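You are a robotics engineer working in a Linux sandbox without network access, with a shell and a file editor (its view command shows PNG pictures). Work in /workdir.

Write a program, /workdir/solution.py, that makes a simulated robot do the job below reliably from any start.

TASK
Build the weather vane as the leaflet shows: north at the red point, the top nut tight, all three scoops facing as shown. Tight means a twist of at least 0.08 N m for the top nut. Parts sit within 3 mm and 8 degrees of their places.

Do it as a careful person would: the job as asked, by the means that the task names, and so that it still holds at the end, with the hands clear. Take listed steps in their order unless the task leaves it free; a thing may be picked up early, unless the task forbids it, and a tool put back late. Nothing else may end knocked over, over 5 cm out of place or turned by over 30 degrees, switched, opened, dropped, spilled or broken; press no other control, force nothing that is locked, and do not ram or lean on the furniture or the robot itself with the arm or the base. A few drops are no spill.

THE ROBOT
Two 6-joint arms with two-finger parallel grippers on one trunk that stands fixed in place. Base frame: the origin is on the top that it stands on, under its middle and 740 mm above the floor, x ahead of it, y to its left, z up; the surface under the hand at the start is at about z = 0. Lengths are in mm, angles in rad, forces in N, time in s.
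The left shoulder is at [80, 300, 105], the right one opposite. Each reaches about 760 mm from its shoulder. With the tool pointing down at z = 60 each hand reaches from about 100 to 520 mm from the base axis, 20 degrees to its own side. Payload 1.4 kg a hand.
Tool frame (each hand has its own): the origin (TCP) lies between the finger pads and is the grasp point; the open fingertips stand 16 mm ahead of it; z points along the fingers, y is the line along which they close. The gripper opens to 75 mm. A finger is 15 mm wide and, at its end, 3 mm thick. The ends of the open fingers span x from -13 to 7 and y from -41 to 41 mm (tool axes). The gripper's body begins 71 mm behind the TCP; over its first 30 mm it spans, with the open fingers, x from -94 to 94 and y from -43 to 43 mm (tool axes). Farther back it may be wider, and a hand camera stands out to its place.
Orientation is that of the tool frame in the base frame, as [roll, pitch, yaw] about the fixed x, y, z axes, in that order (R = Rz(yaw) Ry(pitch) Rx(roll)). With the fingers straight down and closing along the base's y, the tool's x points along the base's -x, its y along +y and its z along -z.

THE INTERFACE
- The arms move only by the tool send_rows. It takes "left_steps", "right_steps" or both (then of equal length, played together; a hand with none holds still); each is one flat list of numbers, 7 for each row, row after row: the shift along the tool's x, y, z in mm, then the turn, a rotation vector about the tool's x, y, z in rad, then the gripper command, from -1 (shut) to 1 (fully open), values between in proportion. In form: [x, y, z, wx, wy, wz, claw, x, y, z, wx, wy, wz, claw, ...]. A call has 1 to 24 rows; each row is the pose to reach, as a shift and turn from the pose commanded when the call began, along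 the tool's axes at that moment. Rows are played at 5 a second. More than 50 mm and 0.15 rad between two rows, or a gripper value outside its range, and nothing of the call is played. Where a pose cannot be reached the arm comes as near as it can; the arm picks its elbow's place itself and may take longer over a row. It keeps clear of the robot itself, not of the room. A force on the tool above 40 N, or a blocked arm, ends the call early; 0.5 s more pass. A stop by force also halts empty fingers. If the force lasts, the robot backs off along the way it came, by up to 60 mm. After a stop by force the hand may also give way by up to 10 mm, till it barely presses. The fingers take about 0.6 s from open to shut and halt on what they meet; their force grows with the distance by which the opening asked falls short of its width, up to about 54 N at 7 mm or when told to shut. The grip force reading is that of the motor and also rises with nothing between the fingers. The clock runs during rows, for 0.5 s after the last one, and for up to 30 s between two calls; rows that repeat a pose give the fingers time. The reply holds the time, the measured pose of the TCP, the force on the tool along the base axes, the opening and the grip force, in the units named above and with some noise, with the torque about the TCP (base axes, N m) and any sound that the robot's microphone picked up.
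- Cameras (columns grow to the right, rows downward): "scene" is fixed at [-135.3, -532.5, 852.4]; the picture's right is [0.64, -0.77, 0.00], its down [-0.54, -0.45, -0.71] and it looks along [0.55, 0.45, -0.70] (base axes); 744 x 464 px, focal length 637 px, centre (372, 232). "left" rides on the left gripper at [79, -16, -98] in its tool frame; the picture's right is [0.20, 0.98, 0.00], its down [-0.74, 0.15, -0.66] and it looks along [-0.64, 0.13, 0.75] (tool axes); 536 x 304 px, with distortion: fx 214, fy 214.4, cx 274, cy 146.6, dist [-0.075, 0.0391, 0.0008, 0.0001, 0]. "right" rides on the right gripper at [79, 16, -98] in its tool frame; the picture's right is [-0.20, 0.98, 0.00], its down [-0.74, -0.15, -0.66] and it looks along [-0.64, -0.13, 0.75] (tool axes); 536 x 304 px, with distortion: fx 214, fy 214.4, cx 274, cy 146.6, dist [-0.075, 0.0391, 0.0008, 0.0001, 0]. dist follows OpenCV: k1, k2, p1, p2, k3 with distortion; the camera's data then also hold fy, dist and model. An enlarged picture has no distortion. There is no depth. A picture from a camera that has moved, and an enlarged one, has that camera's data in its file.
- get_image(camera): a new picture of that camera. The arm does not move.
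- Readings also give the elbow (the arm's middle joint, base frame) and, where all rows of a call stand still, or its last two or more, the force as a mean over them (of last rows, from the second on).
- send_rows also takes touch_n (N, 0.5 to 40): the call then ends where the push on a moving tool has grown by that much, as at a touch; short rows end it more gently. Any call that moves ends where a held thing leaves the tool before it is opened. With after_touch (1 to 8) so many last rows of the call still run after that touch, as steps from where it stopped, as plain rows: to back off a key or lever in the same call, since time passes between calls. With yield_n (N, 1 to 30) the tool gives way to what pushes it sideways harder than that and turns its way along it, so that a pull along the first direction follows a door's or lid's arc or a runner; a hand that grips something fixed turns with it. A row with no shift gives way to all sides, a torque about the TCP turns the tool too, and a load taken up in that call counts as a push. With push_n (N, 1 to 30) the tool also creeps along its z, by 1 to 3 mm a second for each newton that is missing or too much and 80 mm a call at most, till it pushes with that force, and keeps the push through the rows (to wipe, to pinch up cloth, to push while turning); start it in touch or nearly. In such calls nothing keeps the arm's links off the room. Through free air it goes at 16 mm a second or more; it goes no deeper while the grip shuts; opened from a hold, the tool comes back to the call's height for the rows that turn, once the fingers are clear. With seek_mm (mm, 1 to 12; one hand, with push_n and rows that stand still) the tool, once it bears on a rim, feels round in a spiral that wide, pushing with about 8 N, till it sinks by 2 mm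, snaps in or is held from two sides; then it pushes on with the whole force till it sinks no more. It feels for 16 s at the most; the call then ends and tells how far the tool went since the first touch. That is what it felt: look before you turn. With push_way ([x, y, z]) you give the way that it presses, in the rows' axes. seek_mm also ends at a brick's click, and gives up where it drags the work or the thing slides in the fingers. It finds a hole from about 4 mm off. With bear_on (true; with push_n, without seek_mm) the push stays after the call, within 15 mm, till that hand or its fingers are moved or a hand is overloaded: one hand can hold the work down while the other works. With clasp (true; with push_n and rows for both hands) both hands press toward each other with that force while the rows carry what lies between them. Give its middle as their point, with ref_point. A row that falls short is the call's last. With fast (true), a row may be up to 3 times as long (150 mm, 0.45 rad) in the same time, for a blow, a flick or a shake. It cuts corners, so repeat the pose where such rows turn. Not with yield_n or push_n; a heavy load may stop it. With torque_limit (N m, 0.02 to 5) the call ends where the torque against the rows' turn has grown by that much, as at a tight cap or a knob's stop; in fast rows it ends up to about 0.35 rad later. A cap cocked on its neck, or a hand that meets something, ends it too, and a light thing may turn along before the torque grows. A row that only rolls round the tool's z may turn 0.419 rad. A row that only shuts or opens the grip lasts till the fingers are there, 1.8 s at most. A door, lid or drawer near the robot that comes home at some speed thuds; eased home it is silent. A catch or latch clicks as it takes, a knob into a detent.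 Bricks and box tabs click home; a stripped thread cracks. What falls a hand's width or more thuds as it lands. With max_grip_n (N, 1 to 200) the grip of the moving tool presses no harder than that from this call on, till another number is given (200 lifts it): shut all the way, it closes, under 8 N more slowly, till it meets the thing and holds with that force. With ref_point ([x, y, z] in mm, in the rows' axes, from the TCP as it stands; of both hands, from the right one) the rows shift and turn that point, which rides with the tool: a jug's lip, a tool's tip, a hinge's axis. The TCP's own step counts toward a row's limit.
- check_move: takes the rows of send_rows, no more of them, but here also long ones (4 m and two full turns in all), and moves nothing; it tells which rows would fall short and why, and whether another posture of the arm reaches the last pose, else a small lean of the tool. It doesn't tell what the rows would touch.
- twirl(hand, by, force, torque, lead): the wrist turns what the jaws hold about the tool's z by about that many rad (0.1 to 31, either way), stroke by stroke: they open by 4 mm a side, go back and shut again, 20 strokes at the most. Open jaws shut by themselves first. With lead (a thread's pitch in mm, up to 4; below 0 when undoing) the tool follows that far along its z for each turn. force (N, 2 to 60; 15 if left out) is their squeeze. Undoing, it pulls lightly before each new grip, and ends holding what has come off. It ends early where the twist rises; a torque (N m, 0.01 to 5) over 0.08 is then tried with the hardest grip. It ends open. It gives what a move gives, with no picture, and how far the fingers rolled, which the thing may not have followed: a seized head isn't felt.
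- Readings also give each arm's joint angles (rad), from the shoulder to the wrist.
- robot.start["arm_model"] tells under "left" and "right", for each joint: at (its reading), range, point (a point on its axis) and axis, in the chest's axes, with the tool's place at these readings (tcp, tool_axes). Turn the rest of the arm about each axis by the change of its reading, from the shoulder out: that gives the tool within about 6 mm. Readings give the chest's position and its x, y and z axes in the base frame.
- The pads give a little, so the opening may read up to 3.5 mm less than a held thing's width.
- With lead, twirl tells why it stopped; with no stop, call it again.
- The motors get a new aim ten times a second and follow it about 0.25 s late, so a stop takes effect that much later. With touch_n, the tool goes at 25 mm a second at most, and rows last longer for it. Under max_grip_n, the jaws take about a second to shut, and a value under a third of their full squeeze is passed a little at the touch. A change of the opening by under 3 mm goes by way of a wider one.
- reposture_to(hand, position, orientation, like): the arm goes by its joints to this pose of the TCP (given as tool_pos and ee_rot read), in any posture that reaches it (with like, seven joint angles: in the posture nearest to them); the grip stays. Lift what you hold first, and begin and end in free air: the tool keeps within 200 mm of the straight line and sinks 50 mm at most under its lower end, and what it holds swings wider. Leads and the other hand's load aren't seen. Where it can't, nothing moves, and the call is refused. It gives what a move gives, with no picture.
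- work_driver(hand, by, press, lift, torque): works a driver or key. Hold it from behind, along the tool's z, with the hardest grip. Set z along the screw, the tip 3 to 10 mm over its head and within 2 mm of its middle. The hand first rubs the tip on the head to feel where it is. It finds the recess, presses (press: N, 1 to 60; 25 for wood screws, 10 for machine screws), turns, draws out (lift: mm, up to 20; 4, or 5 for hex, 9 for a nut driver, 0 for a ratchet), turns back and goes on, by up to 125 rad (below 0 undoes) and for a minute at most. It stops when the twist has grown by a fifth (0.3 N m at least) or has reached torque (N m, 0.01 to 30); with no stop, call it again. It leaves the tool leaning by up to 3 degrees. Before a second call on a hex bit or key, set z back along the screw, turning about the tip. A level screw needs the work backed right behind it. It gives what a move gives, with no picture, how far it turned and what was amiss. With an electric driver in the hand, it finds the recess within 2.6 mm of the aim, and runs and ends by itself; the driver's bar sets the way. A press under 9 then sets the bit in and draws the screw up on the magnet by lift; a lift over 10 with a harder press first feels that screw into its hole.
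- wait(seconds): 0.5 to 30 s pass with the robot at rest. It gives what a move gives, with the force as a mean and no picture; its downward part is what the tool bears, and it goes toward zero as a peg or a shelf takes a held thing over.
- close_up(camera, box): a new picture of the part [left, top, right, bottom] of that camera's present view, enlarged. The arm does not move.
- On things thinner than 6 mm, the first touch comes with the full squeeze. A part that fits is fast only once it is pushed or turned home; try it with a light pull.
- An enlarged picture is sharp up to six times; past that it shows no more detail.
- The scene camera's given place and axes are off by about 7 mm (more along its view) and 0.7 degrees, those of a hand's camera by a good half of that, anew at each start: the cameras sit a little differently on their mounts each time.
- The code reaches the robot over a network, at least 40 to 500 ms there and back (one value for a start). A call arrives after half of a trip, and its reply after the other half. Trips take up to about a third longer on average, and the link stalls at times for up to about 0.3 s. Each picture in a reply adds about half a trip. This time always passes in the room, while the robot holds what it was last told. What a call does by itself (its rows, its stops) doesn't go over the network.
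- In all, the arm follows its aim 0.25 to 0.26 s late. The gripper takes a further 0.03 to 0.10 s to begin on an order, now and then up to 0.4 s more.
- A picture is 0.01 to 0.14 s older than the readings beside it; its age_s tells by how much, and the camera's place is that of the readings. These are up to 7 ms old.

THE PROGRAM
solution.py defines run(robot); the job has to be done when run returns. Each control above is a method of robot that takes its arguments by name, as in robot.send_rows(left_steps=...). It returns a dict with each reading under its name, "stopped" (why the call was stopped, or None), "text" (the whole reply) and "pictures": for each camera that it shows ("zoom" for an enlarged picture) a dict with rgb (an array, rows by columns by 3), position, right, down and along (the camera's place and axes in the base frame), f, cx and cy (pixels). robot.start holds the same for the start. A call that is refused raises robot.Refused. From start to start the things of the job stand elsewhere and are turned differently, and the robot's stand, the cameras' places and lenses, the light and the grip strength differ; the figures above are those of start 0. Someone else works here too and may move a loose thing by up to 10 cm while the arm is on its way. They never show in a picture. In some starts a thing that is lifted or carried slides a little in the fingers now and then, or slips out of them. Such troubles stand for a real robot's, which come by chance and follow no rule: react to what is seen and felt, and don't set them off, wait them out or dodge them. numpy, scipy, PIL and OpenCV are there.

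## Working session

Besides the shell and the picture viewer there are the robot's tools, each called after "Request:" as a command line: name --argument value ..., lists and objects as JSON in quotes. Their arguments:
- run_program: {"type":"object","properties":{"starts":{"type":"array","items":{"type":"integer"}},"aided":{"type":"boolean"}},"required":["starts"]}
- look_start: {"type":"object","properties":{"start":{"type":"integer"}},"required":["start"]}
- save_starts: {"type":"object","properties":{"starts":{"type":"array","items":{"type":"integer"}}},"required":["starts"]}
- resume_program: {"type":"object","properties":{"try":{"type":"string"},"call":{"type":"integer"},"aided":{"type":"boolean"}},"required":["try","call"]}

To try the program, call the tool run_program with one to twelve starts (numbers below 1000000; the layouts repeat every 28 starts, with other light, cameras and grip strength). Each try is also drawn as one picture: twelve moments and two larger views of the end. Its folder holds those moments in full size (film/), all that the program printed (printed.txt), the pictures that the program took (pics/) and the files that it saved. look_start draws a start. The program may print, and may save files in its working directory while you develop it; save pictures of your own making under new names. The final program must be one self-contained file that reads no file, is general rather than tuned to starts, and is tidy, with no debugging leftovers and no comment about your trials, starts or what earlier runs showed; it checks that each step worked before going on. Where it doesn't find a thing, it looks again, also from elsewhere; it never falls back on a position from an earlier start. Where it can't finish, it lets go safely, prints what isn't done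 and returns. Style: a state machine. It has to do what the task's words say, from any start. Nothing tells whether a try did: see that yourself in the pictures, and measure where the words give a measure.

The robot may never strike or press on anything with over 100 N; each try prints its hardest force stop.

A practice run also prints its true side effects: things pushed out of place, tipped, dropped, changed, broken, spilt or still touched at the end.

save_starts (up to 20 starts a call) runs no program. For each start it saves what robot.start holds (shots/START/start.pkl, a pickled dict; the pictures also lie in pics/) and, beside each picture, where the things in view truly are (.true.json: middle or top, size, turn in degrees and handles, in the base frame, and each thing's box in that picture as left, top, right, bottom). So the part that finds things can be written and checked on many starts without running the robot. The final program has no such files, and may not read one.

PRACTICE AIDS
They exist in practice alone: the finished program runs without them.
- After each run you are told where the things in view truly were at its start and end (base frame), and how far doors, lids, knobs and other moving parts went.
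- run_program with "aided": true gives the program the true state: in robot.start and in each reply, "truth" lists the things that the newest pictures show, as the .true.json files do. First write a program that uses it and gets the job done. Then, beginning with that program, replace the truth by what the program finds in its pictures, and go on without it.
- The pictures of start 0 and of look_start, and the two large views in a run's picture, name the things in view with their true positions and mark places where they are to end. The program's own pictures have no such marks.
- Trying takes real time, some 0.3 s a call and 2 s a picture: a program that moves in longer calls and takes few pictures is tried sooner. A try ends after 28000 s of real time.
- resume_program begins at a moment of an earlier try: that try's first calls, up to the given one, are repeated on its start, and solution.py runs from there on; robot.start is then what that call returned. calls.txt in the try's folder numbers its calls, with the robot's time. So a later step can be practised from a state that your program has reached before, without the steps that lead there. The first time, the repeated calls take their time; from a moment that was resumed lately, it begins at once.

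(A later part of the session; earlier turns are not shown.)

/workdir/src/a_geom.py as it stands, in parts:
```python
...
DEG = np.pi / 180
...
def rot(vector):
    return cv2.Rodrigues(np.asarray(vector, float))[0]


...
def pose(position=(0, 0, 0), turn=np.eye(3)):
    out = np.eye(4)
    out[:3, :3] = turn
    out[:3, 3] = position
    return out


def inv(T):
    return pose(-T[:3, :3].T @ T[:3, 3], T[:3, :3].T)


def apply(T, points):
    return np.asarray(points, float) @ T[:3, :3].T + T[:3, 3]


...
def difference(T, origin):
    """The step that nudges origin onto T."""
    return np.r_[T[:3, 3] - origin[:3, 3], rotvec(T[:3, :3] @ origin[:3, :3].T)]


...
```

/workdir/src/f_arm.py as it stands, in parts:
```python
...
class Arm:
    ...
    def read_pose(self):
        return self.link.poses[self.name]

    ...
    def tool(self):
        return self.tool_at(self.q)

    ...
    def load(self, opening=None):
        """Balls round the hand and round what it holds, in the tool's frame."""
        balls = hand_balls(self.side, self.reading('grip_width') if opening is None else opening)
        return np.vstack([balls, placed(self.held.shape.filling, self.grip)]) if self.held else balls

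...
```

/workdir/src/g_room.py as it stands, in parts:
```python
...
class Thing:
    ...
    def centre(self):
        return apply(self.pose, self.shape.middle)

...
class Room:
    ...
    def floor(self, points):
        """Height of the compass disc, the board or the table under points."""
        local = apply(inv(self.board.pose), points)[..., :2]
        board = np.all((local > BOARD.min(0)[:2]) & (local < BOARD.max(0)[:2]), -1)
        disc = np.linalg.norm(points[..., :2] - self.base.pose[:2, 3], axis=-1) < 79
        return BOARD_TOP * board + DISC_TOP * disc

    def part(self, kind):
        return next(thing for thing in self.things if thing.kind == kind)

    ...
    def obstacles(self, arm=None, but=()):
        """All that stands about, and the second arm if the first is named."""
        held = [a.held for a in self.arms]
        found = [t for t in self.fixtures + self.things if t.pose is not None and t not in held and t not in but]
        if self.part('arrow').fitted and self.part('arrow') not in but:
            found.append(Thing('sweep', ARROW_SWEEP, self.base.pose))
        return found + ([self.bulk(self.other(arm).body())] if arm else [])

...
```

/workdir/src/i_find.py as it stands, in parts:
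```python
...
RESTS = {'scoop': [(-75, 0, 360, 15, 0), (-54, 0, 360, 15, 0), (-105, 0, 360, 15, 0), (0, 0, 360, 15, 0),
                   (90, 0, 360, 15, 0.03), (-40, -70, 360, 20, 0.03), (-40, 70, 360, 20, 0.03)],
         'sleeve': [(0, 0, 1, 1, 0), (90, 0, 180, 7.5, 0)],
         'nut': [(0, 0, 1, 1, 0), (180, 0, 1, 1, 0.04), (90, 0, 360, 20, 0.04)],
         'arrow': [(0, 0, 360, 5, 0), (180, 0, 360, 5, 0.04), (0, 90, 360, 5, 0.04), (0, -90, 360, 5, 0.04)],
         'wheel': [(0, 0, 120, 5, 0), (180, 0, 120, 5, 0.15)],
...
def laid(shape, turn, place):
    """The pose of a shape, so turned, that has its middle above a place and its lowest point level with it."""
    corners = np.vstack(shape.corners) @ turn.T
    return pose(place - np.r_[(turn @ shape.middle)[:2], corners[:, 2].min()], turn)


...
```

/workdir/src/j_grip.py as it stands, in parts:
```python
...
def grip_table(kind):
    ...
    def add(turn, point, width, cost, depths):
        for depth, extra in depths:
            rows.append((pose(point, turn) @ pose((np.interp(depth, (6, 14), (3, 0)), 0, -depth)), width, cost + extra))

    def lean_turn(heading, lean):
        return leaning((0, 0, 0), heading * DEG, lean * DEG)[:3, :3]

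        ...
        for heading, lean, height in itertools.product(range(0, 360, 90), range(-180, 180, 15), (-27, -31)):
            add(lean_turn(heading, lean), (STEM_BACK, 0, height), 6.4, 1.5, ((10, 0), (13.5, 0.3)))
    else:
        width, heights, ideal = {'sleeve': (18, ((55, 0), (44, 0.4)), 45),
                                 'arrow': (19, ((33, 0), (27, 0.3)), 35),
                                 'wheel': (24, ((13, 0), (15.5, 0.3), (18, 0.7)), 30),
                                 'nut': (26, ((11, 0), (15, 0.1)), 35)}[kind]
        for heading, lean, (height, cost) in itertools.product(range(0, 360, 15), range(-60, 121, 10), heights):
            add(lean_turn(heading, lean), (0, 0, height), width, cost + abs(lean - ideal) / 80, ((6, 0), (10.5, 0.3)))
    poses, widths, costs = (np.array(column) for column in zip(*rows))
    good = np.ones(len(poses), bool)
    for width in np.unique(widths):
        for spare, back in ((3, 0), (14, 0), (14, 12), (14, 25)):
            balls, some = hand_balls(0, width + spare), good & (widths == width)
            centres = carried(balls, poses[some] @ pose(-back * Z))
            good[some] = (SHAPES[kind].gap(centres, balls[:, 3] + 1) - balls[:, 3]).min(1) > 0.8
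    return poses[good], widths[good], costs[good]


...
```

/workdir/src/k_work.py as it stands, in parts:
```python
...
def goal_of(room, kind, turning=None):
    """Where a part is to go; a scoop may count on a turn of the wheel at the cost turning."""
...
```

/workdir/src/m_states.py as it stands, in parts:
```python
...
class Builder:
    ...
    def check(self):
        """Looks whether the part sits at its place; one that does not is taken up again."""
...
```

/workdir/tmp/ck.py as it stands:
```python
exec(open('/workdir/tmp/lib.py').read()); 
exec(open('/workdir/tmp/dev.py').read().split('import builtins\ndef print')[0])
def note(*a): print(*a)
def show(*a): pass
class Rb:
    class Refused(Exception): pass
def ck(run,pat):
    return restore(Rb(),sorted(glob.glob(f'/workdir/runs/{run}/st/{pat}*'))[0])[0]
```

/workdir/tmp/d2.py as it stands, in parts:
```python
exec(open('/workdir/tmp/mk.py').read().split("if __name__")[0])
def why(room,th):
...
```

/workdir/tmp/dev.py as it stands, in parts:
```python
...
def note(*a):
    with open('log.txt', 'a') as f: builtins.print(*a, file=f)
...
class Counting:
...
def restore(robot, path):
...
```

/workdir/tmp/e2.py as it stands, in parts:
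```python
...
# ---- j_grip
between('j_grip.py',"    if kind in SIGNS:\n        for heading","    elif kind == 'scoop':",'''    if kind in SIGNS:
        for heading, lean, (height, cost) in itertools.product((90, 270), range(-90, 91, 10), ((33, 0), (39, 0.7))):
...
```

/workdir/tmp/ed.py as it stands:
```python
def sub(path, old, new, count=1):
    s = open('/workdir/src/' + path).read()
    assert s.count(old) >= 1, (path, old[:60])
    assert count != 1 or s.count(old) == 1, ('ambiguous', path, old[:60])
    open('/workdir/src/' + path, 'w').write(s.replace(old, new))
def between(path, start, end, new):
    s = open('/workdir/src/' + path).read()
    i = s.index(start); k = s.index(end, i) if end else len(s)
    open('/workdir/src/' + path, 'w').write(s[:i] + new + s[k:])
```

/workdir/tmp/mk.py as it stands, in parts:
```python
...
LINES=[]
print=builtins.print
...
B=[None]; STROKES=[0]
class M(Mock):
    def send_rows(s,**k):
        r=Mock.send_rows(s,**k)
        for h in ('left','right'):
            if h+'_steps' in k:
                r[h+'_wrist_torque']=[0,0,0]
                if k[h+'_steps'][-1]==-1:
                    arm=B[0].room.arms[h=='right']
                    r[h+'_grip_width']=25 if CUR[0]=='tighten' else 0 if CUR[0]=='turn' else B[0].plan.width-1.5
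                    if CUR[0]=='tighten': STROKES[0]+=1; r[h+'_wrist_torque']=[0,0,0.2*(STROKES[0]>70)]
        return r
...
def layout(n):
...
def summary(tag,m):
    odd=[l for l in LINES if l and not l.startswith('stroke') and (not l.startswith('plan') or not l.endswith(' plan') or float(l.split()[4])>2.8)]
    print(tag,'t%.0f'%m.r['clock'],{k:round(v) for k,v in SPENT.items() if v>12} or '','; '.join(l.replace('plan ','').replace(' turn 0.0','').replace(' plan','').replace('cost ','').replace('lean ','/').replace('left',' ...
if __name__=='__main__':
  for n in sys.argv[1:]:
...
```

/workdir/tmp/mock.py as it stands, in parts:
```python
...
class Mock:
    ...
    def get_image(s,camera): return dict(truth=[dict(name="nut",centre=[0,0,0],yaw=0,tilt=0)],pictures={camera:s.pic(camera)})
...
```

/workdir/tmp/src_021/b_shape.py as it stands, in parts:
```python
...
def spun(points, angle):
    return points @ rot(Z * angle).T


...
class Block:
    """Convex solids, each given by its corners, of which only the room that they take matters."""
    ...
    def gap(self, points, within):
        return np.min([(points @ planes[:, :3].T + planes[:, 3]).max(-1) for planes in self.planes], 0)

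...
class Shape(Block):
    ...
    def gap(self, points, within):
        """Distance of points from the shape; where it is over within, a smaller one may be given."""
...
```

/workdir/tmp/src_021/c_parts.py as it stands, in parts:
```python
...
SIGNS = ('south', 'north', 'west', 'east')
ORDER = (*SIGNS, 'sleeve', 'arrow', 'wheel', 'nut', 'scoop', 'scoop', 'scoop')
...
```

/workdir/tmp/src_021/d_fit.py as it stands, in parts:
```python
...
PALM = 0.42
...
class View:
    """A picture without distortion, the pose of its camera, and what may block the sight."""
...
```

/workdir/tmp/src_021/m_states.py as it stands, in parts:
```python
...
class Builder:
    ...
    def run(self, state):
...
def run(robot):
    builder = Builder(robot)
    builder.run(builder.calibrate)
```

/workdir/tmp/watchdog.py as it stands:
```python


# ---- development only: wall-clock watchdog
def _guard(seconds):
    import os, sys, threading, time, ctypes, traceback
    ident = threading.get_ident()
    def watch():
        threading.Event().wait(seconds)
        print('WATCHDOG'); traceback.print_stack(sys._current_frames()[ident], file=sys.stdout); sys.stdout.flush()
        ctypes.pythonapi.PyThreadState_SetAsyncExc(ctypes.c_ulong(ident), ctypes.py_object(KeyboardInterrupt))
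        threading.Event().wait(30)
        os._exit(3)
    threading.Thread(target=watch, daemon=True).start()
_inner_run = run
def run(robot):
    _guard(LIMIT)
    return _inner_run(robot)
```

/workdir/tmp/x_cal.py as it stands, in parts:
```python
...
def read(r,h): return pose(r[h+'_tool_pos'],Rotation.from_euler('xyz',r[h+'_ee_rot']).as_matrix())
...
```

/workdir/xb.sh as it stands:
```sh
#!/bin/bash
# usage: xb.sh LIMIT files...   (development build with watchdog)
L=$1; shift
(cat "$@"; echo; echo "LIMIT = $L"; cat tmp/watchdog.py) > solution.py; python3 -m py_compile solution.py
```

```bash
cd /workdir; python3 - <<'EOF'
s=open('/workdir/tmp/mk.py').read()
s=s.replace("0.2*(STROKES[0]>70)","0.2*(B[0].room.part('nut').pose[2,3]<159.1)")
open('/workdir/tmp/mk.py','w').write(s)
EOF
cat > tmp/dr.py <<'EOF'
# dropped part planning test: python3 ../dr.py seed count [kind]
import sys
exec(open('/workdir/tmp/mk.py').read().split("if __name__")[0])
seed,count=int(sys.argv[1]),int(sys.argv[2]); rnd=np.random.default_rng(seed)
for trial in range(count):
    LINES.clear(); SPENT.clear(); n=int(rnd.integers(28)); m,b=layout(n); room=b.room; b.MOST_SETBACKS_A_PART=2
    kinds=sys.argv[3:] or ['north','sleeve','arrow','wheel','nut','scoop','scoop','east']
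    kind=kinds[rnd.integers(len(kinds))]; idx=ORDER.index(kind)+(int(rnd.integers(3)) if kind=='scoop' else 0)
    for t in room.things[:idx]:
        g=goal_of(room,t.kind); t.pose=g.poses[rnd.integers(len(g.poses))]; t.fitted=True
    b.tight=True; th=room.things[idx]; rest=RESTS[kind][rnd.integers(len(RESTS[kind]))]
    if kind in SIGNS: rest=RESTS[kind][1]
    th.pose=None
    for _ in range(1000):
        p=np.r_[room.base.pose[:2,3]+rnd.normal(0,[80,150]),0]; p[2]=room.floor(p)
        T=laid(th.shape,rot(Z*rnd.uniform(0,7))@rot(Y*rest[0]*DEG)@rot(X*rest[1]*DEG),p); pts=apply(T,th.shape.skin)
        if p[0]>130 and room.floor(pts).max()<=p[2] and min(Block.gap(t.shape,apply(inv(t.pose),pts),0).min() for t in room.obstacles(but=[room.board]) if t.kind!='sweep')>0.5: break
    th.pose=T; b.thing=th; b.check=lambda:None; b.check.__name__='check'; b.finish=lambda:None
    sv=survey; survey=lambda room,w,*a: setattr(th,'pose',T)
    t0=time.process_time(); b.run(b.locate)
    print('OK ' if th.fitted else 'BAD',n,kind,rest[:2],(p-room.base.pose[:3,3]).round(),'cpu%.0f'%(time.process_time()-t0),end=' '); summary('',m)
EOF
cd tmp/m_start0; (timeout 500 python3 ../dr.py 1 22 > ../o1.txt 2>&1 &) ; timeout 500 python3 ../dr.py 2 22 2>&1 | tail -50 | cut -c1-260; sleep 20; cat ../o1.txt | tail -50 | cut -c1-260
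```

```text
OK  23 arrow (0, 0) [-71. 126.   0.] cpu2  t44  
OK  19 east (90, 0) [ 63. 309.   0.] cpu5  t56  east L 7.3 /90_handover
OK  19 north (90, 0) [-14. 130.   0.] cpu3  t53  north L 7.9 /90_handover
OK  5 wheel (0, 0) [-45. 145.   0.] cpu1  t40  GUESS scoop
OK  13 north (90, 0) [ 90. 155.   0.] cpu3  t54  north L 7.3 /90_handover
OK  2 arrow (0, 90) [  -8. -114.    0.] cpu2  t45  arrow R 10.9 /60
Setback: no grip is found for the nut.
Setback: no grip is found for the nut.
Setback: no grip is found for the nut.
BAD 27 nut (180, 0) [ 114. -100.    0.] cpu24  t7 {'prepare': 16} 
OK  12 east (90, 0) [ -35. -105.    0.] cpu5  t62  east R 8.0 /90_handover
OK  0 scoop (-105, 0) [197.  48.   0.] cpu2  t53  
OK  1 scoop (-40, 70) [134. 115.   0.] cpu1  t34  scoop L 3.9 /79
OK  24 north (90, 0) [-13. 109.   0.] cpu3  t53  north L 8.4 /100_handover
OK  10 scoop (-40, 70) [ 106. -121.    0.] cpu6  t95  scoop L 5.6 /69_relay
OK  15 arrow (0, -90) [ -75. -122.    0.] cpu3  t45  arrow L 10.8 /60
OK  5 wheel (0, 0) [138. -43.   0.] cpu2  t41  GUESS scoop
Setback: no grip is found for the wheel.
Setback: no grip is found for the wheel.
Setback: no grip is found for the wheel.
BAD 26 wheel (180, 0) [-109. -121.    0.] cpu8  t7  
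OK  2 scoop (-40, 70) [ 91. 121.   0.] cpu4  t56  scoop L 11.4 /64
Setback: no grip is found for the wheel.
Setback: no grip is found for the wheel.
Setback: no grip is found for the wheel.
BAD 18 wheel (180, 0) [157.  31.   0.] cpu6  t6  
OK  27 wheel (0, 0) [-68. 199.   0.] cpu1  t43  
OK  5 sleeve (90, 0) [  22. -148.    0.] cpu13  t72  GUESS scoop; sleeve R 6.9 /90_relay
OK  22 east (90, 0) [-38. 427.   0.] cpu4  t55  east L 15.4 /80_handover
OK  4 sleeve (90, 0) [ -61. -193.    0.] cpu9  t53  sleeve L 4.9 /70
OK  18 scoop (90, 0) [ -38. -115.    0.] cpu5  t68  scoop R 6.4 /120_handover
OK  13 nut (0, 0) [  44. -110.    0.] cpu2  t31  
Setback: no grip is found for the arrow.
Setback: no grip is found for the arrow.
Setback: no grip is found for the arrow.
BAD 3 arrow (180, 0) [-22. 194.   0.] cpu9  t6  
OK  20 east (90, 0) [-10. 318.   0.] cpu3  t55  east L 7.9 /90_handover
OK  12 scoop (-105, 0) [   9. -184.    0.] cpu3  t58  scoop R 3.7 /119_relay
OK  1 scoop (-75, 0) [ 47. 134.   0.] cpu1  t45  
OK  4 scoop (90, 0) [  -2. -187.    0.] cpu4  t56  scoop R 5.4 /90_handover
OK  24 east (90, 0) [ 19. 114.   0.] cpu4  t61  east L 7.9 /90_handover
OK  20 east (90, 0) [-65. 113.   0.] cpu4  t59  east L 8.0 /90_handover
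Setback: no grip is found for the wheel.
Setback: no grip is found for the wheel.
Setback: no grip is found for the wheel.
BAD 25 wheel (180, 0) [-130. -179.    0.] cpu6  t8  
OK  21 scoop (0, 0) [-114.   50.    0.] cpu3  t38  GUESS scoop; scoop L 9.1 /33
OK  11 east (90, 0) [98. 57.  0.] cpu5  t59  east L 8.1 /90_handover
OK  22 scoop (-54, 0) [  38. -155.    0.] cpu1  t56  
OK  19 wheel (0, 0) [ 171. -135.    0.] cpu1  t37  
OK  26 sleeve (90, 0) [ -0. 135.   0.] cpu1  t49  
OK  27 nut (0, 0) [  14. -251.    0.] cpu2  t30  
OK  27 scoop (-105, 0) [-75. 431.   0.] cpu1  t40  
OK  0 sleeve (90, 0) [ 98. 144.   0.] cpu10  t71  sleeve L 7.1 /90_relay
OK  22 sleeve (0, 0) [  44. -160.    0.] cpu1  t44  
OK  10 sleeve (0, 0) [ 149. -145.    0.] cpu1  t43  
OK  1 nut (90, 0) [-94. -66.   0.] cpu19  t86 {'prepare': 17} nut R 17.5 /120_relay; nut R 10.0 /120_relay
OK  22 sleeve (90, 0) [ -42. -190.    0.] cpu11  t70  sleeve R 6.4 /90_relay
OK  20 arrow (0, 0) [ -32. -303.    0.] cpu1  t38  
```

```bash
cd /workdir; cat > tmp/e3.py <<'EOF'
import sys; sys.path.insert(0,'/workdir/tmp')
from ed import *
sub('j_grip.py','''            add(lean_turn(heading, lean), (0, 0, height), width, cost + abs(lean - ideal) / 80, ((6, 0), (10.5, 0.3)))
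''','''            add(lean_turn(heading, lean), (0, 0, height), width, cost + abs(lean - ideal) / 80, ((6, 0), (10.5, 0.3)))
        # A part that has fallen over is taken from its underside: the wheel by a spoke, the others by their feet.
        for heading, lean in itertools.product(range(0, 360, 30), range(60, 241, 20)):
            if kind != 'wheel':
                add(lean_turn(heading, lean), (0, 0, 9), width, 1.8, ((7, 0), (12, 0.3)))
            elif heading % 60 == 0:
                add(lean_turn(heading, lean), spun(np.array([42.0, 0, 4]), (heading + 180 * (heading % 120 > 0)) * DEG), 8, 2.5, ((8, 0),))
''')
EOF
python3 tmp/e3.py; sed -n 29,31p src/b_shape.py; cd tmp/m_start0; (timeout 500 python3 ../dr.py 3 14 nut wheel > ../o1.txt 2>&1 &) ; timeout 500 python3 ../dr.py 4 14 arrow sleeve 2>&1 | grep -v ^Setb | tail -50 | cut -c1-260; sleep 20; cat ../o1.txt | grep -v ^Setb| tail -50 | cut -c1-260
```

```text
def spun(points, angle):
    return points @ rot(Z * angle).T

OK  20 sleeve (90, 0) [-131.   -1.    0.] cpu15  t69 {'prepare': 13} sleeve R 5.8 /80_handover
OK  2 sleeve (90, 0) [ 19. 236.   0.] cpu9  t45  sleeve L 5.2 /70
OK  3 sleeve (90, 0) [ 88. -49.   0.] cpu1  t48  
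OK  27 arrow (0, 0) [  77. -147.    0.] cpu1  t38  
OK  3 arrow (0, 90) [  68. -106.    0.] cpu2  t62  arrow L 6.5 /120_handover
OK  5 sleeve (90, 0) [-105.  206.    0.] cpu1  t47  GUESS scoop
OK  2 sleeve (0, 0) [ 53. 159.   0.] cpu1  t43  
OK  8 sleeve (0, 0) [  97. -116.    0.] cpu1  t43  
OK  9 arrow (0, 90) [-26. 159.   0.] cpu2  t58  arrow L 7.4 /120_handover
OK  1 sleeve (90, 0) [ -6. 120.   0.] cpu1  t50  
BAD 9 arrow (0, 90) [91. 78.  0.] cpu8  t7  
OK  10 arrow (0, -90) [ 29. 120.   0.] cpu2  t57  arrow L 6.5 /120_handover
OK  5 sleeve (90, 0) [   9. -137.    0.] cpu1  t48  GUESS scoop
OK  4 sleeve (90, 0) [ 50. 164.   0.] cpu8  t73  sleeve L 6.5 /90_relay
OK  22 nut (0, 0) [ -17. -303.    0.] cpu3  t33  
OK  19 wheel (0, 0) [ 43. 290.   0.] cpu1  t34  
OK  12 nut (180, 0) [71. 87.  0.] cpu10  t55  nut L 13.7 /140_handover
OK  18 nut (180, 0) [ 22. 105.   0.] cpu4  t55  nut L 7.1 /140_handover
OK  23 wheel (0, 0) [ -16. -139.    0.] cpu1  t36  
OK  17 wheel (0, 0) [   5. -145.    0.] cpu1  t46  
OK  17 nut (90, 0) [ -80. -324.    0.] cpu1  t30  
OK  17 nut (0, 0) [-84. 211.   0.] cpu1  t30  
OK  5 nut (90, 0) [91. 52.  0.] cpu8  t49  GUESS scoop; nut L 15.3 /140_handover
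OK  19 wheel (180, 0) [ -0. 182.   0.] cpu2  t62  wheel L 5.9 /180_handover
OK  20 wheel (0, 0) [141. 111.   0.] cpu1  t38  
OK  5 wheel (0, 0) [ 39. 369.   0.] cpu1  t36  GUESS scoop
OK  3 nut (90, 0) [  11. -229.    0.] cpu1  t38  
OK  2 wheel (180, 0) [65. 97.  0.] cpu3  t65  wheel L 13.9 /180_handover
```

```bash
cd /workdir; ls runs/020_start28/st | sed -n '14,26p' | tr '\n' ' '; echo; ls runs/020_start35/st | tail -32 | tr '\n' ' '; echo; grep -n "truth\|>>>" runs/020_start35/log.txt | tail -14; sed -n '133,137p' runs/020_start28/calls.txt | cut -c1-150; sed -n '523,527p' runs/020_start35/calls.txt | cut -c1-150
```

```text
0098_carry_north.pkl 0101_fit_north.pkl 0114_check_north.pkl 0115_choose_north.pkl 0115_locate_west.pkl 0118_prepare_west.pkl 0118_take_west.pkl 0126_carry_west.pkl 0129_choose_west.pkl 0129_locate_west.pkl 0129_recover_west.pkl 0135_choose_west.pkl 0135_locate_west.pkl 
0570_prepare_scoop.pkl 0570_recover_scoop.pkl 0572_locate_scoop.pkl 0574_choose_scoop.pkl 0574_prepare_scoop.pkl 0574_recover_scoop.pkl 0576_locate_scoop.pkl 0578_choose_scoop.pkl 0578_prepare_scoop.pkl 0578_recover_scoop.pkl 0580_locate_scoop.pkl 0582_choose_scoop.pkl 0582_prepare_scoop.pkl 0582_recover_scoop.pkl 0584_locate_scoop.pkl 0586_choose_scoop.pkl 0586_prepare_scoop.pkl 0586_recover_scoop.pkl 0588_locate_scoop.pkl 0590_choose_scoop.pkl 0590_prepare_scoop.pkl 0590_recover_scoop.pkl 0592_locate_scoop.pkl 0594_choose_scoop.pkl 0594_prepare_scoop.pkl 0594_recover_scoop.pkl 0596_locate_scoop.pkl 0598_choose_scoop.pkl 0598_prepare_scoop.pkl 0598_recover_scoop.pkl 0600_locate_scoop.pkl 0602_prepare_scoop.pkl 
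524:     truth 553 wind scoop [203.0, 147.0, 198.0] -174.0 1
531:     truth 556 wind scoop [204.0, 150.0, 193.0] -175.0 0
543:     truth 565 wind scoop [204.0, 148.0, 171.0] -176.0 0
544:     truth 565 wind scoop [302.0, 208.0, 171.0] 66.0 0
553:>>> Setback: no grip is found for the scoop.
560:>>> Setback: no grip is found for the scoop.
567:>>> Setback: no grip is found for the scoop.
574:>>> Setback: no grip is found for the scoop.
581:>>> Setback: no grip is found for the scoop.
588:>>> Setback: no grip is found for the scoop.
595:>>> Setback: no grip is found for the scoop.
602:>>> Setback: no grip is found for the scoop.
609:>>> Setback: no grip is found for the scoop.
610:>>> Not done: scoop.
133 272.6 s close_up
134 277.6 s send_rows
135 277.8 s close_up
136 281.8 s send_rows
137 282.0 s close_up
523 1102.2 s send_rows
524 1103.4 s send_rows
525 1103.6 s close_up
526 1110.8 s send_rows
527 1110.9 s close_up
```

```bash
cd /workdir; cat > tmp/res.py <<'EOF'

def run(robot):
    robot = Counting(robot)
    builder, state = restore(robot, RESUME)
    for arm in builder.room.arms:
        if not arm.cast.any():
            view = View(robot.get_image(camera=arm.name)['pictures'][arm.name])
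            palm = view.log[int(view.centre[1] + 1.3 * PALM * view.f):-8, view.size[0] // 3:-view.size[0] // 3]
            arm.cast = np.median(palm[..., ::2] - palm[..., 1:2], (0, 1))
    builder.setbacks.clear(); builder.MOST_STATES = STATES
    builder.run(state)
    note('END', SPENT, time.process_time())
EOF
cat > rs.sh <<'EOF'
#!/bin/bash
# usage: rs.sh RUN/st/file.pkl STATES [limit]
echo "RESUME = '/workdir/runs/$1'; STATES = $2" > tmp/res_cfg.py
./xb.sh ${3:-2400} src/*.py tmp/dev.py tmp/res_cfg.py tmp/res.py
EOF
chmod +x rs.sh; ./rs.sh 020_start28/st/0135_locate_west.pkl 16
```

```text
(no output)
```

Request:
resume_program --try "020_start28" --call 135 --aided true

```text
start 28: the program ran to its end; ended at 417 s after 74 calls; force stops 0; side effects: none; picture: runs/022_start28/film.png
truly, at the start (base frame, mm): north sign middle [465.0, 250.0, 38.0], turned -90.0 degrees; east sign middle [465.0, 390.0, 38.0], turned -90.0 degrees; south sign middle [465.0, 180.0, 38.0], turned -90.0 degrees; west sign middle [465.0, 320.0, 38.0], turned -90.0 degrees; mast sleeve middle [369.0, 196.0, 44.0], turned -12.0 degrees; wind arrow middle [186.0, 103.0, 34.0], turned 103.0 degrees; three-armed wheel middle [553.0, -355.0, 18.0], turned 7.0 degrees; wind scoop middle [317.0, -227.0, 19.0], turned 78.0 degrees; wind scoop middle [361.0, -262.0, 19.0], turned 117.0 degrees; wind scoop middle [402.0, -390.0, 19.0], turned 91.0 degrees; top nut middle [210.0, -149.0, 22.0], turned -34.0 degrees; tennis ball middle [357.0, 515.0, 33.0], turned 96.0 degrees; weather vane leaflet middle [661.0, 218.0, 133.0], turned -88.0 degrees; grey play board middle [360.0, 0.0, 16.0], turned -90.0 degrees; compass base middle [320.0, 0.0, 90.0],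 turned -90.0 degrees
truly, at the end (base frame, mm): north sign middle [382.0, 0.0, 51.0], turned -89.0 degrees; east sign middle [465.0, 390.0, 38.0], turned -90.0 degrees; south sign middle [258.0, 0.0, 51.0], turned -89.0 degrees; west sign middle [320.0, 62.0, 51.0], turned -180.0 degrees; mast sleeve middle [369.0, 196.0, 44.0], turned -12.0 degrees; wind arrow middle [186.0, 103.0, 34.0], turned 103.0 degrees; three-armed wheel middle [553.0, -355.0, 18.0], turned 7.0 degrees; wind scoop middle [317.0, -227.0, 19.0], turned 78.0 degrees; wind scoop middle [361.0, -262.0, 19.0], turned 117.0 degrees; wind scoop middle [402.0, -390.0, 19.0], turned 91.0 degrees; top nut middle [210.0, -149.0, 22.0], turned -34.0 degrees; tennis ball middle [357.0, 515.0, 33.0], turned 96.0 degrees; weather vane leaflet middle [661.0, 218.0, 133.0], turned -88.0 degrees
[175] Setback: the west does not go in.
[186] Setback: the west does not go in.
[209] Not done: east, sleeve, arrow, wheel, nut, scoop, scoop, scoop, tightening the nut.
```

```bash
cd /workdir; grep -v "^$" runs/022_start28/log.txt | cut -c1-200; cat tmp/mo.py
```

```text
     truth 136 north sign [382.0, 0.0, 51.0] -89.0 0
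     truth 136 east sign [465.0, 390.0, 38.0] -90.0 0
     truth 136 south sign [258.0, 0.0, 51.0] -89.0 0
     truth 136 west sign [405.0, 99.0, 14.0] -150.0 90
     truth 136 mast sleeve [369.0, 196.0, 44.0] -12.0 0
     truth 136 wind arrow [186.0, 103.0, 34.0] 103.0 0
     truth 136 three-armed wheel [553.0, -355.0, 18.0] 7.0 8
     truth 136 wind scoop [317.0, -227.0, 19.0] 78.0 75
     truth 136 wind scoop [361.0, -262.0, 19.0] 117.0 75
     truth 136 wind scoop [402.0, -390.0, 19.0] 91.0 75
     truth 136 top nut [210.0, -149.0, 22.0] -34.0 0
     truth 136 grey play board [360.0, 0.0, 16.0] -90.0 0
     truth 136 compass base [320.0, 0.0, 90.0] -90.0 0
     truth 136 weather vane leaflet [661.0, 218.0, 133.0] -88.0 0
     truth 136 tennis ball [357.0, 515.0, 33.0] 96.0 0
== STATE 0137_locate_west t=278 cpu=1
001 lead west 0.57 [-12.5   19.41   0.05  46.92  81.69 -46.43]
== STATE 0139_prepare_west t=282 cpu=2
plan west left cost 8.4 lean 100 turn 0.0 plan_handover
== STATE 0139_take_west t=282 cpu=5
002 look west 0.59 [ 1.22  0.93 -0.24  0.04  0.02  0.21]
  [148 t297] shut lag [ 0.05 -0.87  6.98 -0.7  -0.35  0.47] F [-0.63  0.8   1.95] w 32.9 31.7   
== STATE 0149_carry_west t=300 cpu=5
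     truth 150 west sign [404.0, 99.0, 30.0] -149.0 90
003 held west 0.46 [ 2.13 -1.26  0.33  0.19  0.12  0.51]
== STATE 0150_hand_over_west t=300 cpu=6
     truth 152 west sign [350.0, -155.0, 315.0] -157.0 46
004 held west 0.38 [ 0.08 -0.75  0.23  0.37  0.33  0.42]
005 look west 0.55 [-1.21  2.55  1.63 -2.09 -0.44 -1.55]
  [161 t318] shut lag [ 4.82 -0.14 -1.42 -0.32  0.49 -0.29] F [ 0.19 -0.59  1.11] w 4.3 32.7   
== STATE 0164_carry_west t=326 cpu=7
006 held west 0.38 [ 0.72  0.89 -2.08 -0.19 -0.08 -0.1 ]
== STATE 0166_fit_west t=330 cpu=8
     truth 169 west sign [323.0, 64.0, 73.0] -180.0 1
007 anchor 0.25 [-0.4  -0.82  1.91 -0.   -0.05 -0.01]
008 anchor 0.87 [ 0.71 -0.72 -0.18 -0.01  0.04 -0.  ]
009 held west 0.41 [ 0.18  0.52  0.84  0.03 -0.92  0.03]
010 held west 0.41 [ 0.18  0.52  0.84  0.03 -0.92  0.03]
     truth 172 west sign [321.0, 64.0, 63.0] -180.0 0
011 anchor 0.26 [-0.61 -0.6   2.08 -0.   -0.04 -0.01]
012 anchor 0.84 [ 1.49 -2.05 -0.1   0.03  0.04 -0.08]
013 held west 0.36 [-0.95  1.28 -0.02 -0.08 -0.68 -0.11]
014 held west 0.36 [-0.95  1.28 -0.02 -0.08 -0.68 -0.11]
  [175 t349] guide [ 6.6 -3. ] h=14.8 lag [ 6.9   2.43 17.41  1.02 -2.14 -0.18] F [0.42 1.46 7.57] w 4.3 32.6 [ 3.03  1.32 14.82  0.04 -0.69 -0.06]  
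>>> Setback: the west does not go in.
== STATE 0175_recover_west t=349 cpu=11
== STATE 0176_carry_west t=352 cpu=11
     truth 177 west sign [326.0, 63.0, 78.0] -180.0 0
015 held west 0.35 [-0.25 -1.16  0.71  0.17 -0.92  0.18]
== STATE 0178_fit_west t=354 cpu=12
016 anchor 0.63 [-0.05 -1.09  2.79  0.01  0.17  0.02]
017 anchor 0.84 [ 1.68 -1.78 -0.1   0.02  0.05 -0.08]
018 held west 0.40 [ 2.01  0.72 -4.17 -0.06  1.18 -0.31]
019 held west 0.40 [ 2.01  0.72 -4.17 -0.06  1.18 -0.31]
     truth 183 west sign [325.0, 60.0, 63.0] -180.0 1
020 anchor 0.63 [ 0.   -1.05  2.88  0.01  0.19  0.03]
021 anchor 0.85 [ 0.56 -0.67 -0.09  0.01  0.02 -0.  ]
022 held west 0.40 [ 0.76 -1.   -0.52  0.32  1.4   0.22]
023 held west 0.40 [ 0.76 -1.   -0.52  0.32  1.4   0.22]
  [186 t368] guide [ 6.6 -3. ] h=10.6 lag [ 6.82  1.03 13.34  0.72 -1.86 -0.24] F [0.99 3.21 7.76] w 4.3 32.6 [ 2.29 -0.21 10.6  -0.21 -0.29 -0.1 ]  
>>> Setback: the west does not go in.
== STATE 0186_recover_west t=368 cpu=15
     truth 189 west sign [322.0, 63.0, 78.0] -180.0 1
base shift 0.68 [-0.15 -2.02  0.    0.    0.   -0.11]
== STATE 0189_carry_west t=376 cpu=15
024 held west 0.35 [ 0.6  -0.79 -0.1  -0.18  0.98 -0.01]
== STATE 0191_fit_west t=379 cpu=16
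     truth 193 west sign [321.0, 62.0, 70.0] -180.0 1
025 anchor 0.63 [-1.02 -1.32  2.74  0.05  0.14  0.03]
026 anchor 0.85 [ 0.72 -0.62 -0.05  0.02  0.03 -0.01]
027 held west 0.44 [-0.6   0.55  0.12 -0.01 -0.92  0.11]
028 held west 0.44 [-0.6   0.55  0.12 -0.01 -0.92  0.11]
     truth 196 west sign [320.0, 64.0, 66.0] -180.0 1
029 anchor 0.62 [-0.98 -1.19  2.77  0.04  0.15  0.04]
030 anchor 0.83 [ 1.74 -1.77  0.11  0.02  0.04 -0.08]
031 held west 0.43 [-1.02  1.17  0.14  0.08 -0.96 -0.05]
032 held west 0.43 [-1.02  1.17  0.14  0.08 -0.96 -0.05]
  [199 t397] guide [ 6.6 -3. ] h=-0.1 lag [ 3.2   3.14  2.86  0.63 -0.23 -0.3 ] F [0.45 1.55 1.69] w 4.3 33.2 [-0.28 -0.71 -0.13 -0.74  0.93 -0.27]  
  [200 t400] guide [ 0 -3] h=-0.5 lag [ 3.39  3.15  9.06  0.84 -0.36 -0.23] F [0.19 1.49 5.16] w 4.3 32.7 [-0.09 -0.56 -0.48 -0.53  0.8  -0.2 ]  
  [201 t401] guide [ 0 -5] h=-0.9 lag [ 5.08  5.52 14.77  1.8  -1.19 -0.23] F [-0.21  0.92  6.6 ] w 4.3 33.1 [-0.35 -0.43 -0.87 -0.48  0.74 -0.19]  
  [202 t403] guide [ 0. -0.] h=-0.2 lag [ 0.62 -0.12 -0.06 -0.26  0.56 -0.12] F [-1.9 -3.3 -0.4] w 4.3 33.2 [ 0.19 -0.37 -0.21 -0.27  0.56 -0.12]  
== STATE 0204_check_west t=406 cpu=19
     truth 205 west sign [320.0, 62.0, 51.0] -180.0 0
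033 anchor 0.59 [-1.03 -1.34  2.91  0.03  0.13  0.01]
034 check west 0.48 [ 0.28 -0.6  -0.23  0.4   0.36 -1.62]
== STATE 0205_choose_west t=406 cpu=19
== STATE 0205_locate_east t=406 cpu=19
035 lead east 0.74 [   4.39    1.54  -24.29    1.27   -0.42 -179.45]
>>> Not done: east, sleeve, arrow, wheel, nut, scoop, scoop, scoop, tightening the nut.
END {'get_image': [2, 1.68], 'send_rows': [47, 116.88000000000001], 'close_up': [23, 19.979999999999997], 'check_move': [2, 0.44]} 19.918257395
import sys,glob,cv2,numpy as np
run=sys.argv[1]; n=int(sys.argv[2]); k=float(sys.argv[3])
ids=[]
for a in sys.argv[4:]:
    if '-' in a: x,y=a.split('-'); ids+=range(int(x),int(y)+1)
    else: ids.append(int(a))
ims=[cv2.imread(f'runs/{run}/dbg/{i:03d}.jpg') for i in ids]; ims=[cv2.resize(cv2.resize(i,(536,304)),None,fx=k,fy=k,interpolation=cv2.INTER_AREA if k<1 else cv2.INTER_CUBIC) for i in ims if i is not None]
while len(ims)%n: ims.append(ims[0]*0)
cv2.imwrite('tmp/a.png',np.vstack([np.hstack(ims[i:i+n]) for i in range(0,len(ims),n)]))
```

```bash
cd /workdir; python3 tmp/mo.py 022_start28 3 1 3 5 6 11 12 13 14 22 23
```

```text
(no output)
```

View /workdir/tmp/a.png

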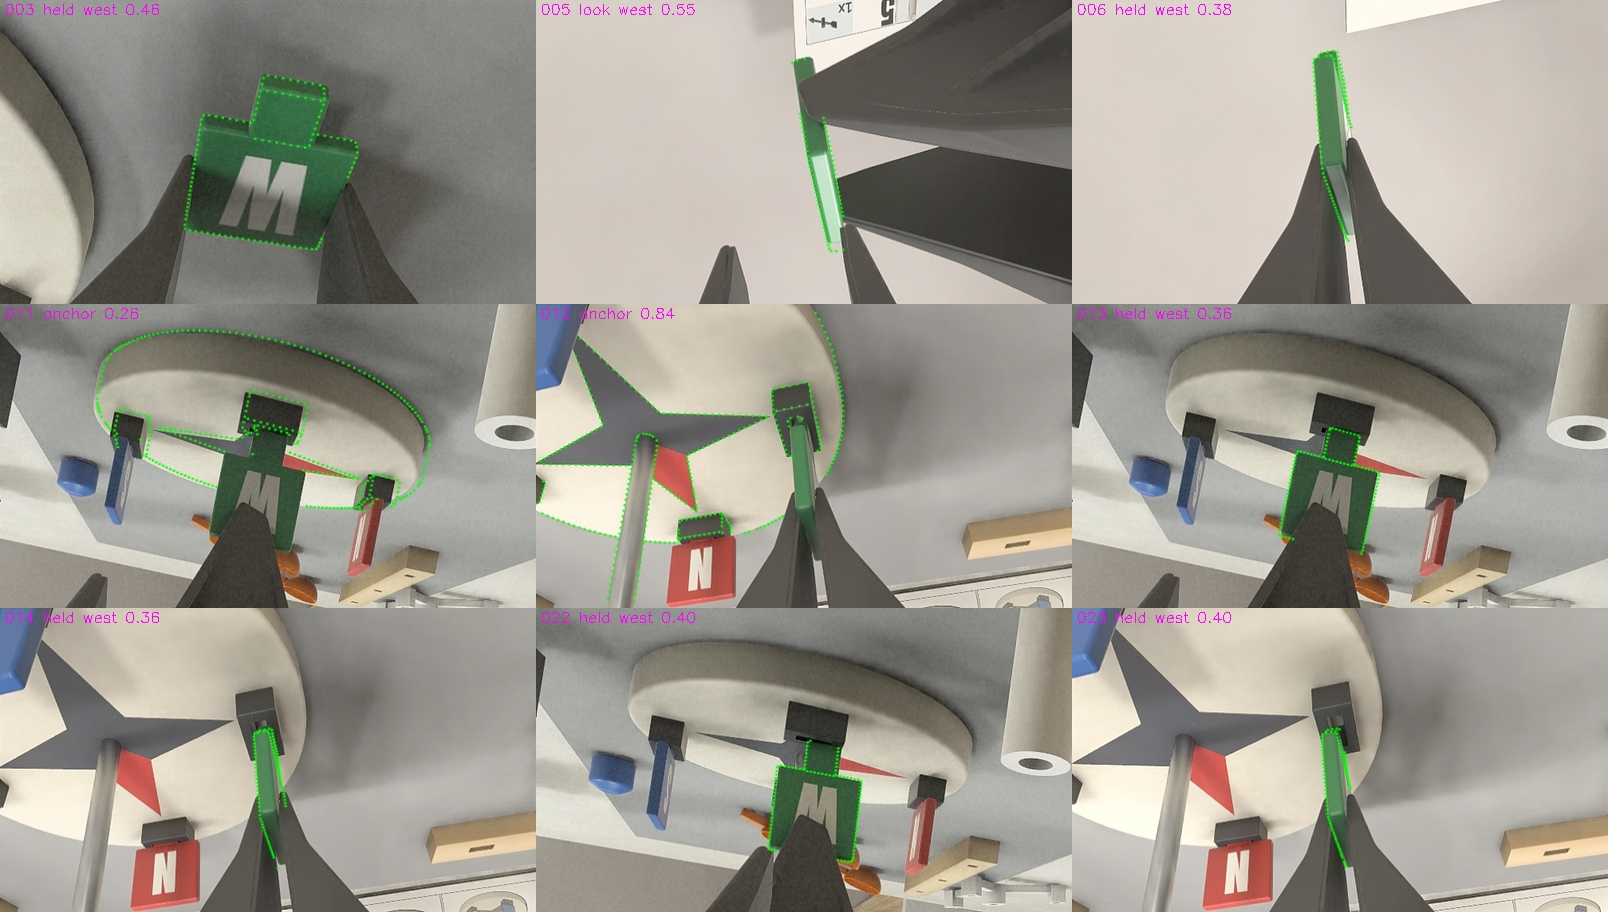

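```bash
cd /workdir; cat > tmp/q.py <<'EOF'
exec(open('/workdir/tmp/ck.py').read())
np.set_printoptions(precision=2,suppress=True,linewidth=170)
for p in ('0164','0166','0175','0176','0178','0186','0189','0191'):
    b=ck('022_start28',p); a=b.room.arms[1]
    print(p,'lag',difference(a.read_pose(),a.aim)*[1,1,1,57,57,57],'part',a.held and apply(a.tool@a.grip,[0,0,23])-b.room.base.pose[:3,3]+[320,0,11], 'q',a.q)
for i in (9,13,18,22,27,31):
    name,keep,items,before=pickle.load(open(f'runs/022_start28/dbg/{i:03d}.pkl','rb'))
    print(i,name,apply(items[0][1],[0,0,23])-b.room.base.pose[:3,3]+[320,0,11])
EOF
python3 tmp/q.py; sed -n '166,186p' runs/022_start28/calls.txt | tr '\n' ';'; sed -n 100,225p src/d_fit.py
```

```text
0164 lag [ 4.02  0.06 -1.12 -0.31  0.44 -0.29] part [ 346.21 -157.49  318.37] q [ 0.42 -0.48  1.74  0.8   0.04 -0.08]
0166 lag [ 1.17  1.24  0.93  0.3   0.34 -0.05] part [320.55  63.31  75.89] q [ 0.96  0.61  1.12  1.24 -0.27 -0.98]
0175 lag [ 6.9   2.43 17.41  1.01 -2.13 -0.18] part [322.23  63.3   65.82] q [ 0.95  0.62  1.14  1.21 -0.26 -0.97]
0176 lag [ 1.72  0.41 -3.84 -0.19  0.51 -0.07] part [323.58  63.53  81.86] q [ 0.94  0.64  1.05  1.29 -0.25 -0.97]
0178 lag [ 2.55 -0.12  1.44  0.18 -0.02 -0.  ] part [322.06  61.9   76.47] q [ 0.94  0.64  1.06  1.28 -0.23 -0.96]
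0186 lag [ 6.82  1.03 13.34  0.72 -1.85 -0.24] part [321.66  61.87  61.6 ] q [ 0.97  0.61  1.17  1.2  -0.29 -0.99]
0189 lag [ 1.47  0.42 -4.15 -0.46  0.41 -0.11] part [322.89  62.08  77.3 ] q [ 0.96  0.63  1.07  1.29 -0.28 -0.98]
0191 lag [ 2.08 -0.04 -4.8  -0.48  0.86 -0.21] part [321.28  61.63  69.95] q [ 0.97  0.61  1.12  1.24 -0.29 -0.99]
9 held west [320.62  64.02  76.41]
13 held west [319.04  63.81  66.45]
18 held west [324.52  62.44  72.  ]
22 held west [324.26  60.32  62.89]
27 held west [320.35  62.02  70.14]
31 held west [320.19  63.76  66.26]
166 330.1 s send_rows;167 334.4 s send_rows;168 335.5 s send_rows;169 335.7 s close_up;170 335.9 s close_up;171 339.4 s send_rows;172 339.6 s close_up;173 339.9 s close_up;174 347.0 s send_rows;175 348.9 s send_rows;176 351.6 s send_rows;177 351.7 s close_up;178 353.7 s send_rows;179 355.6 s send_rows;180 355.8 s close_up;181 356.0 s close_up;182 359.1 s send_rows;183 359.2 s close_up;184 359.5 s close_up;185 366.3 s send_rows;186 368.2 s send_rows;class Trace:
    """The visible edges of a shape in one view, with the picture's edges across each of them."""

    def __init__(self, shape, T, view, reach, most=260, whole=False):
        eye = apply(inv(T), view.eye)
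        index, toned = shape.outline(eye)
        keep = view.sees(apply(T, shape.points[index])) | whole
        index, toned, self.share = index[keep], toned[keep], keep.sum() / max(len(keep), 1)
        lifted = shape.points[index] + 0.05 * shape.outward[index]
        keep = ~shape.hides(eye, lifted + 0.3 * unit(eye - lifted), -0.02)
        index, toned = index[keep], toned[keep]
        points = apply(T, shape.points[index])
        pixels = view.project(points)
        along = view.project(points + shape.along[index] @ T[:3, :3].T) - pixels
        total = np.cumsum(np.linalg.norm(along, axis=1))
        self.view, self.count = view, 0
        if len(index) < 4 or total[-1] < 12:
            return
        marks = np.linspace(0, total[-1], int(min(most, total[-1] / 2.5)) + 1)[:-1] + 1
        pick = np.unique(np.searchsorted(total, marks))
        index, toned, points, pixels, along = index[pick], toned[pick], points[pick], pixels[pick], unit(along[pick])
        beside = shape.points[index] + 0.5 * shape.outward[index]
        toned &= (shape.sharp[index] == 2) | ~shape.hides(eye, beside + 200 * unit(beside - eye))
        normal = along[:, ::-1] * [1, -1]
        out = view.project(points + 0.2 * shape.outward[index] @ T[:3, :3].T) - pixels
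        normal *= np.where(np.sum(normal * out, 1) < 0, -1, 1)[:, None]
        self.count, self.index, self.local = len(index), index, shape.points[index]
        self.pixels, self.normal = pixels, normal
        self.weight = np.where(toned, 1.0, 0.5)
        self.scale = view.f / np.median((points - view.eye) @ view.pose[:3, 2])
        self.tones = np.where(toned, shape.tone[index], 0)
        self.swelling = (toned & (shape.sharp[index] != 2)) * self.scale
        if reach:
            self.search(along, self.tones, int(np.clip(reach * self.scale, 4, 70)))

    def search(self, along, tones, reach):
        steps = np.arange(-reach - 2, reach + 3)
        line = self.pixels[:, None] + steps[:, None] * self.normal[:, None]
        profile = sum(self.view.sample(self.view.log, line + k * along[:, None]) for k in (-1.5, 0, 1.5)) / 3
        fall = profile[:, :-2] - profile[:, 2:]
        plain = np.sqrt(np.mean(fall ** 2, 2))
        signed = np.einsum('nkc,nc->nk', fall, CONTRASTS[tones])
        edge = np.where(tones[:, None] > 0, np.maximum(signed, 0), plain)
        left, middle, right = edge[:, :-2], edge[:, 1:-1], edge[:, 2:]
        peak = np.where((middle > left) & (middle >= right), middle, 0)
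        best = np.argsort(-peak, 1)[:, :5]
        left, middle, right, peak = (np.take_along_axis(a, best, 1) for a in (left, middle, right, peak))
        self.offsets = best - reach + np.clip(0.5 * (left - right) / np.minimum(left - 2 * middle + right, -1e-6), -1, 1)
        floor = 0.03 + 1.5 * np.median(plain)
        self.strength = peak ** 2 / (peak ** 2 + floor ** 2) * (peak / (peak[:, :1] + 1e-6)) ** 0.3

    def residuals(self, T, swell, blur):
        """Misfit of each sample in pixels, its weight, and its change with a nudge of T and with swell."""
        view = self.view
        points = apply(T, self.local)
        local = apply(inv(view.pose), points)
        flat = local[:, :2] / local[:, 2:]
        moved = np.sum((flat * view.f + view.centre - self.pixels) * self.normal, 1) + swell * self.swelling
        gaps = self.offsets - moved[:, None]
        likely = self.strength * np.exp(-0.5 * (gaps / blur) ** 2)
        best = likely.argmax(1)[:, None]
        pull = np.c_[self.normal, -np.sum(self.normal * flat, 1)] * (view.f / local[:, 2:]) @ view.pose[:3, :3].T
        return (np.take_along_axis(gaps, best, 1)[:, 0], likely.max(1) * self.weight,
                np.c_[pull, np.cross(points - T[:3, 3], pull), self.swelling])


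class Fit:
    """A fitted pose and how well it is known.

    score tells how far the pictures bear out its edges, least the same for the edges that run in
    the worst direction, and share how much of it is in sight.
    """

    def __init__(self, T, score=0.0, info=np.zeros((6, 6)), share=0.0, least=0.0):
        self.pose, self.score, self.info, self.share, self.least = T, score, info, share, least


def fit(shape, start, views, prior, reaches=(6, 3, 1.5), most=260, anchor=None):
    """Moves a shape from start until its edges lie on those in the views.

    prior is the information that holds it to anchor (start, if none is given); reaches are the
    distances in mm over which edges are sought, round by round. Sheen and blur make an outline
    look a little wider or narrower than it is, so this swell is fitted too.
    """
    T, anchor, swell = start, start if anchor is None else anchor, 0.0
    held = np.pad(prior, (0, 1)) + np.diag([0] * 6 + [0.22 ** -2])
    for reach in reaches:
        traces = [t for t in (Trace(shape, T, view, reach, most) for view in views) if t.count]
        if not traces:
            return Fit(start)
        for share in (0.6, 0.45, 0.3, 0.2):
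            info, pull = np.zeros((7, 7)), np.zeros(7)
            for trace in traces:
                blur = max(share * reach * trace.scale, 1.0)
                gap, weight, change = trace.residuals(T, swell, blur)
                weight = weight / (blur ** 2 * max(1, trace.count / 40))
                info += (change.T * weight) @ change
                pull += change.T @ (weight * gap)
            step = np.linalg.solve(info + held, pull - held @ np.r_[difference(T, anchor), swell])
            T, swell = nudged(T, step[:6]), np.clip(swell + step[6], -0.6, 0.6)
    support = np.concatenate([t.residuals(T, swell, max(1.0, 0.3 * t.scale))[1] for t in traces])
    weight = np.concatenate([t.weight for t in traces])
    facing = (np.vstack([t.normal for t in traces]) @ ring(1, 0, 16)[:8, :2].T) ** 4
    info = info[:6, :6] - np.outer(info[6, :6], info[6, :6]) / (info + held)[6, 6]
    return Fit(T, support.sum() / weight.sum(), info, max(t.share for t in traces),
               np.min(support @ facing / (weight @ facing + 0.5)))


def best_fit(shape, starts, views, prior, anchor=None, tries=24, good=0.7, reaches=(4, 2.5, 1.5, 1)):
    """The best fit from the starts, shaken until it is good, as edges are easily mistaken for their neighbours."""
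    anchor, random = starts[0] if anchor is None else anchor, np.random.default_rng(1)

    def merit(found):
        step = difference(found.pose, anchor)
        return found.score - 0.002 * step @ prior @ step

    best = max((fit(shape, start, views, prior, reaches, anchor=anchor) for start in starts), key=merit)
    for _ in range(tries):
        if best.score > good:
            break
        spread = np.linalg.cholesky(np.linalg.inv(prior + best.info * random.choice([3e-4, 2e-3])))
        start = nudged(best.pose, 1.3 * spread @ random.normal(size=6))
        best = max(best, fit(shape, start, views, prior, reaches, anchor=anchor), key=merit)
    return best
```

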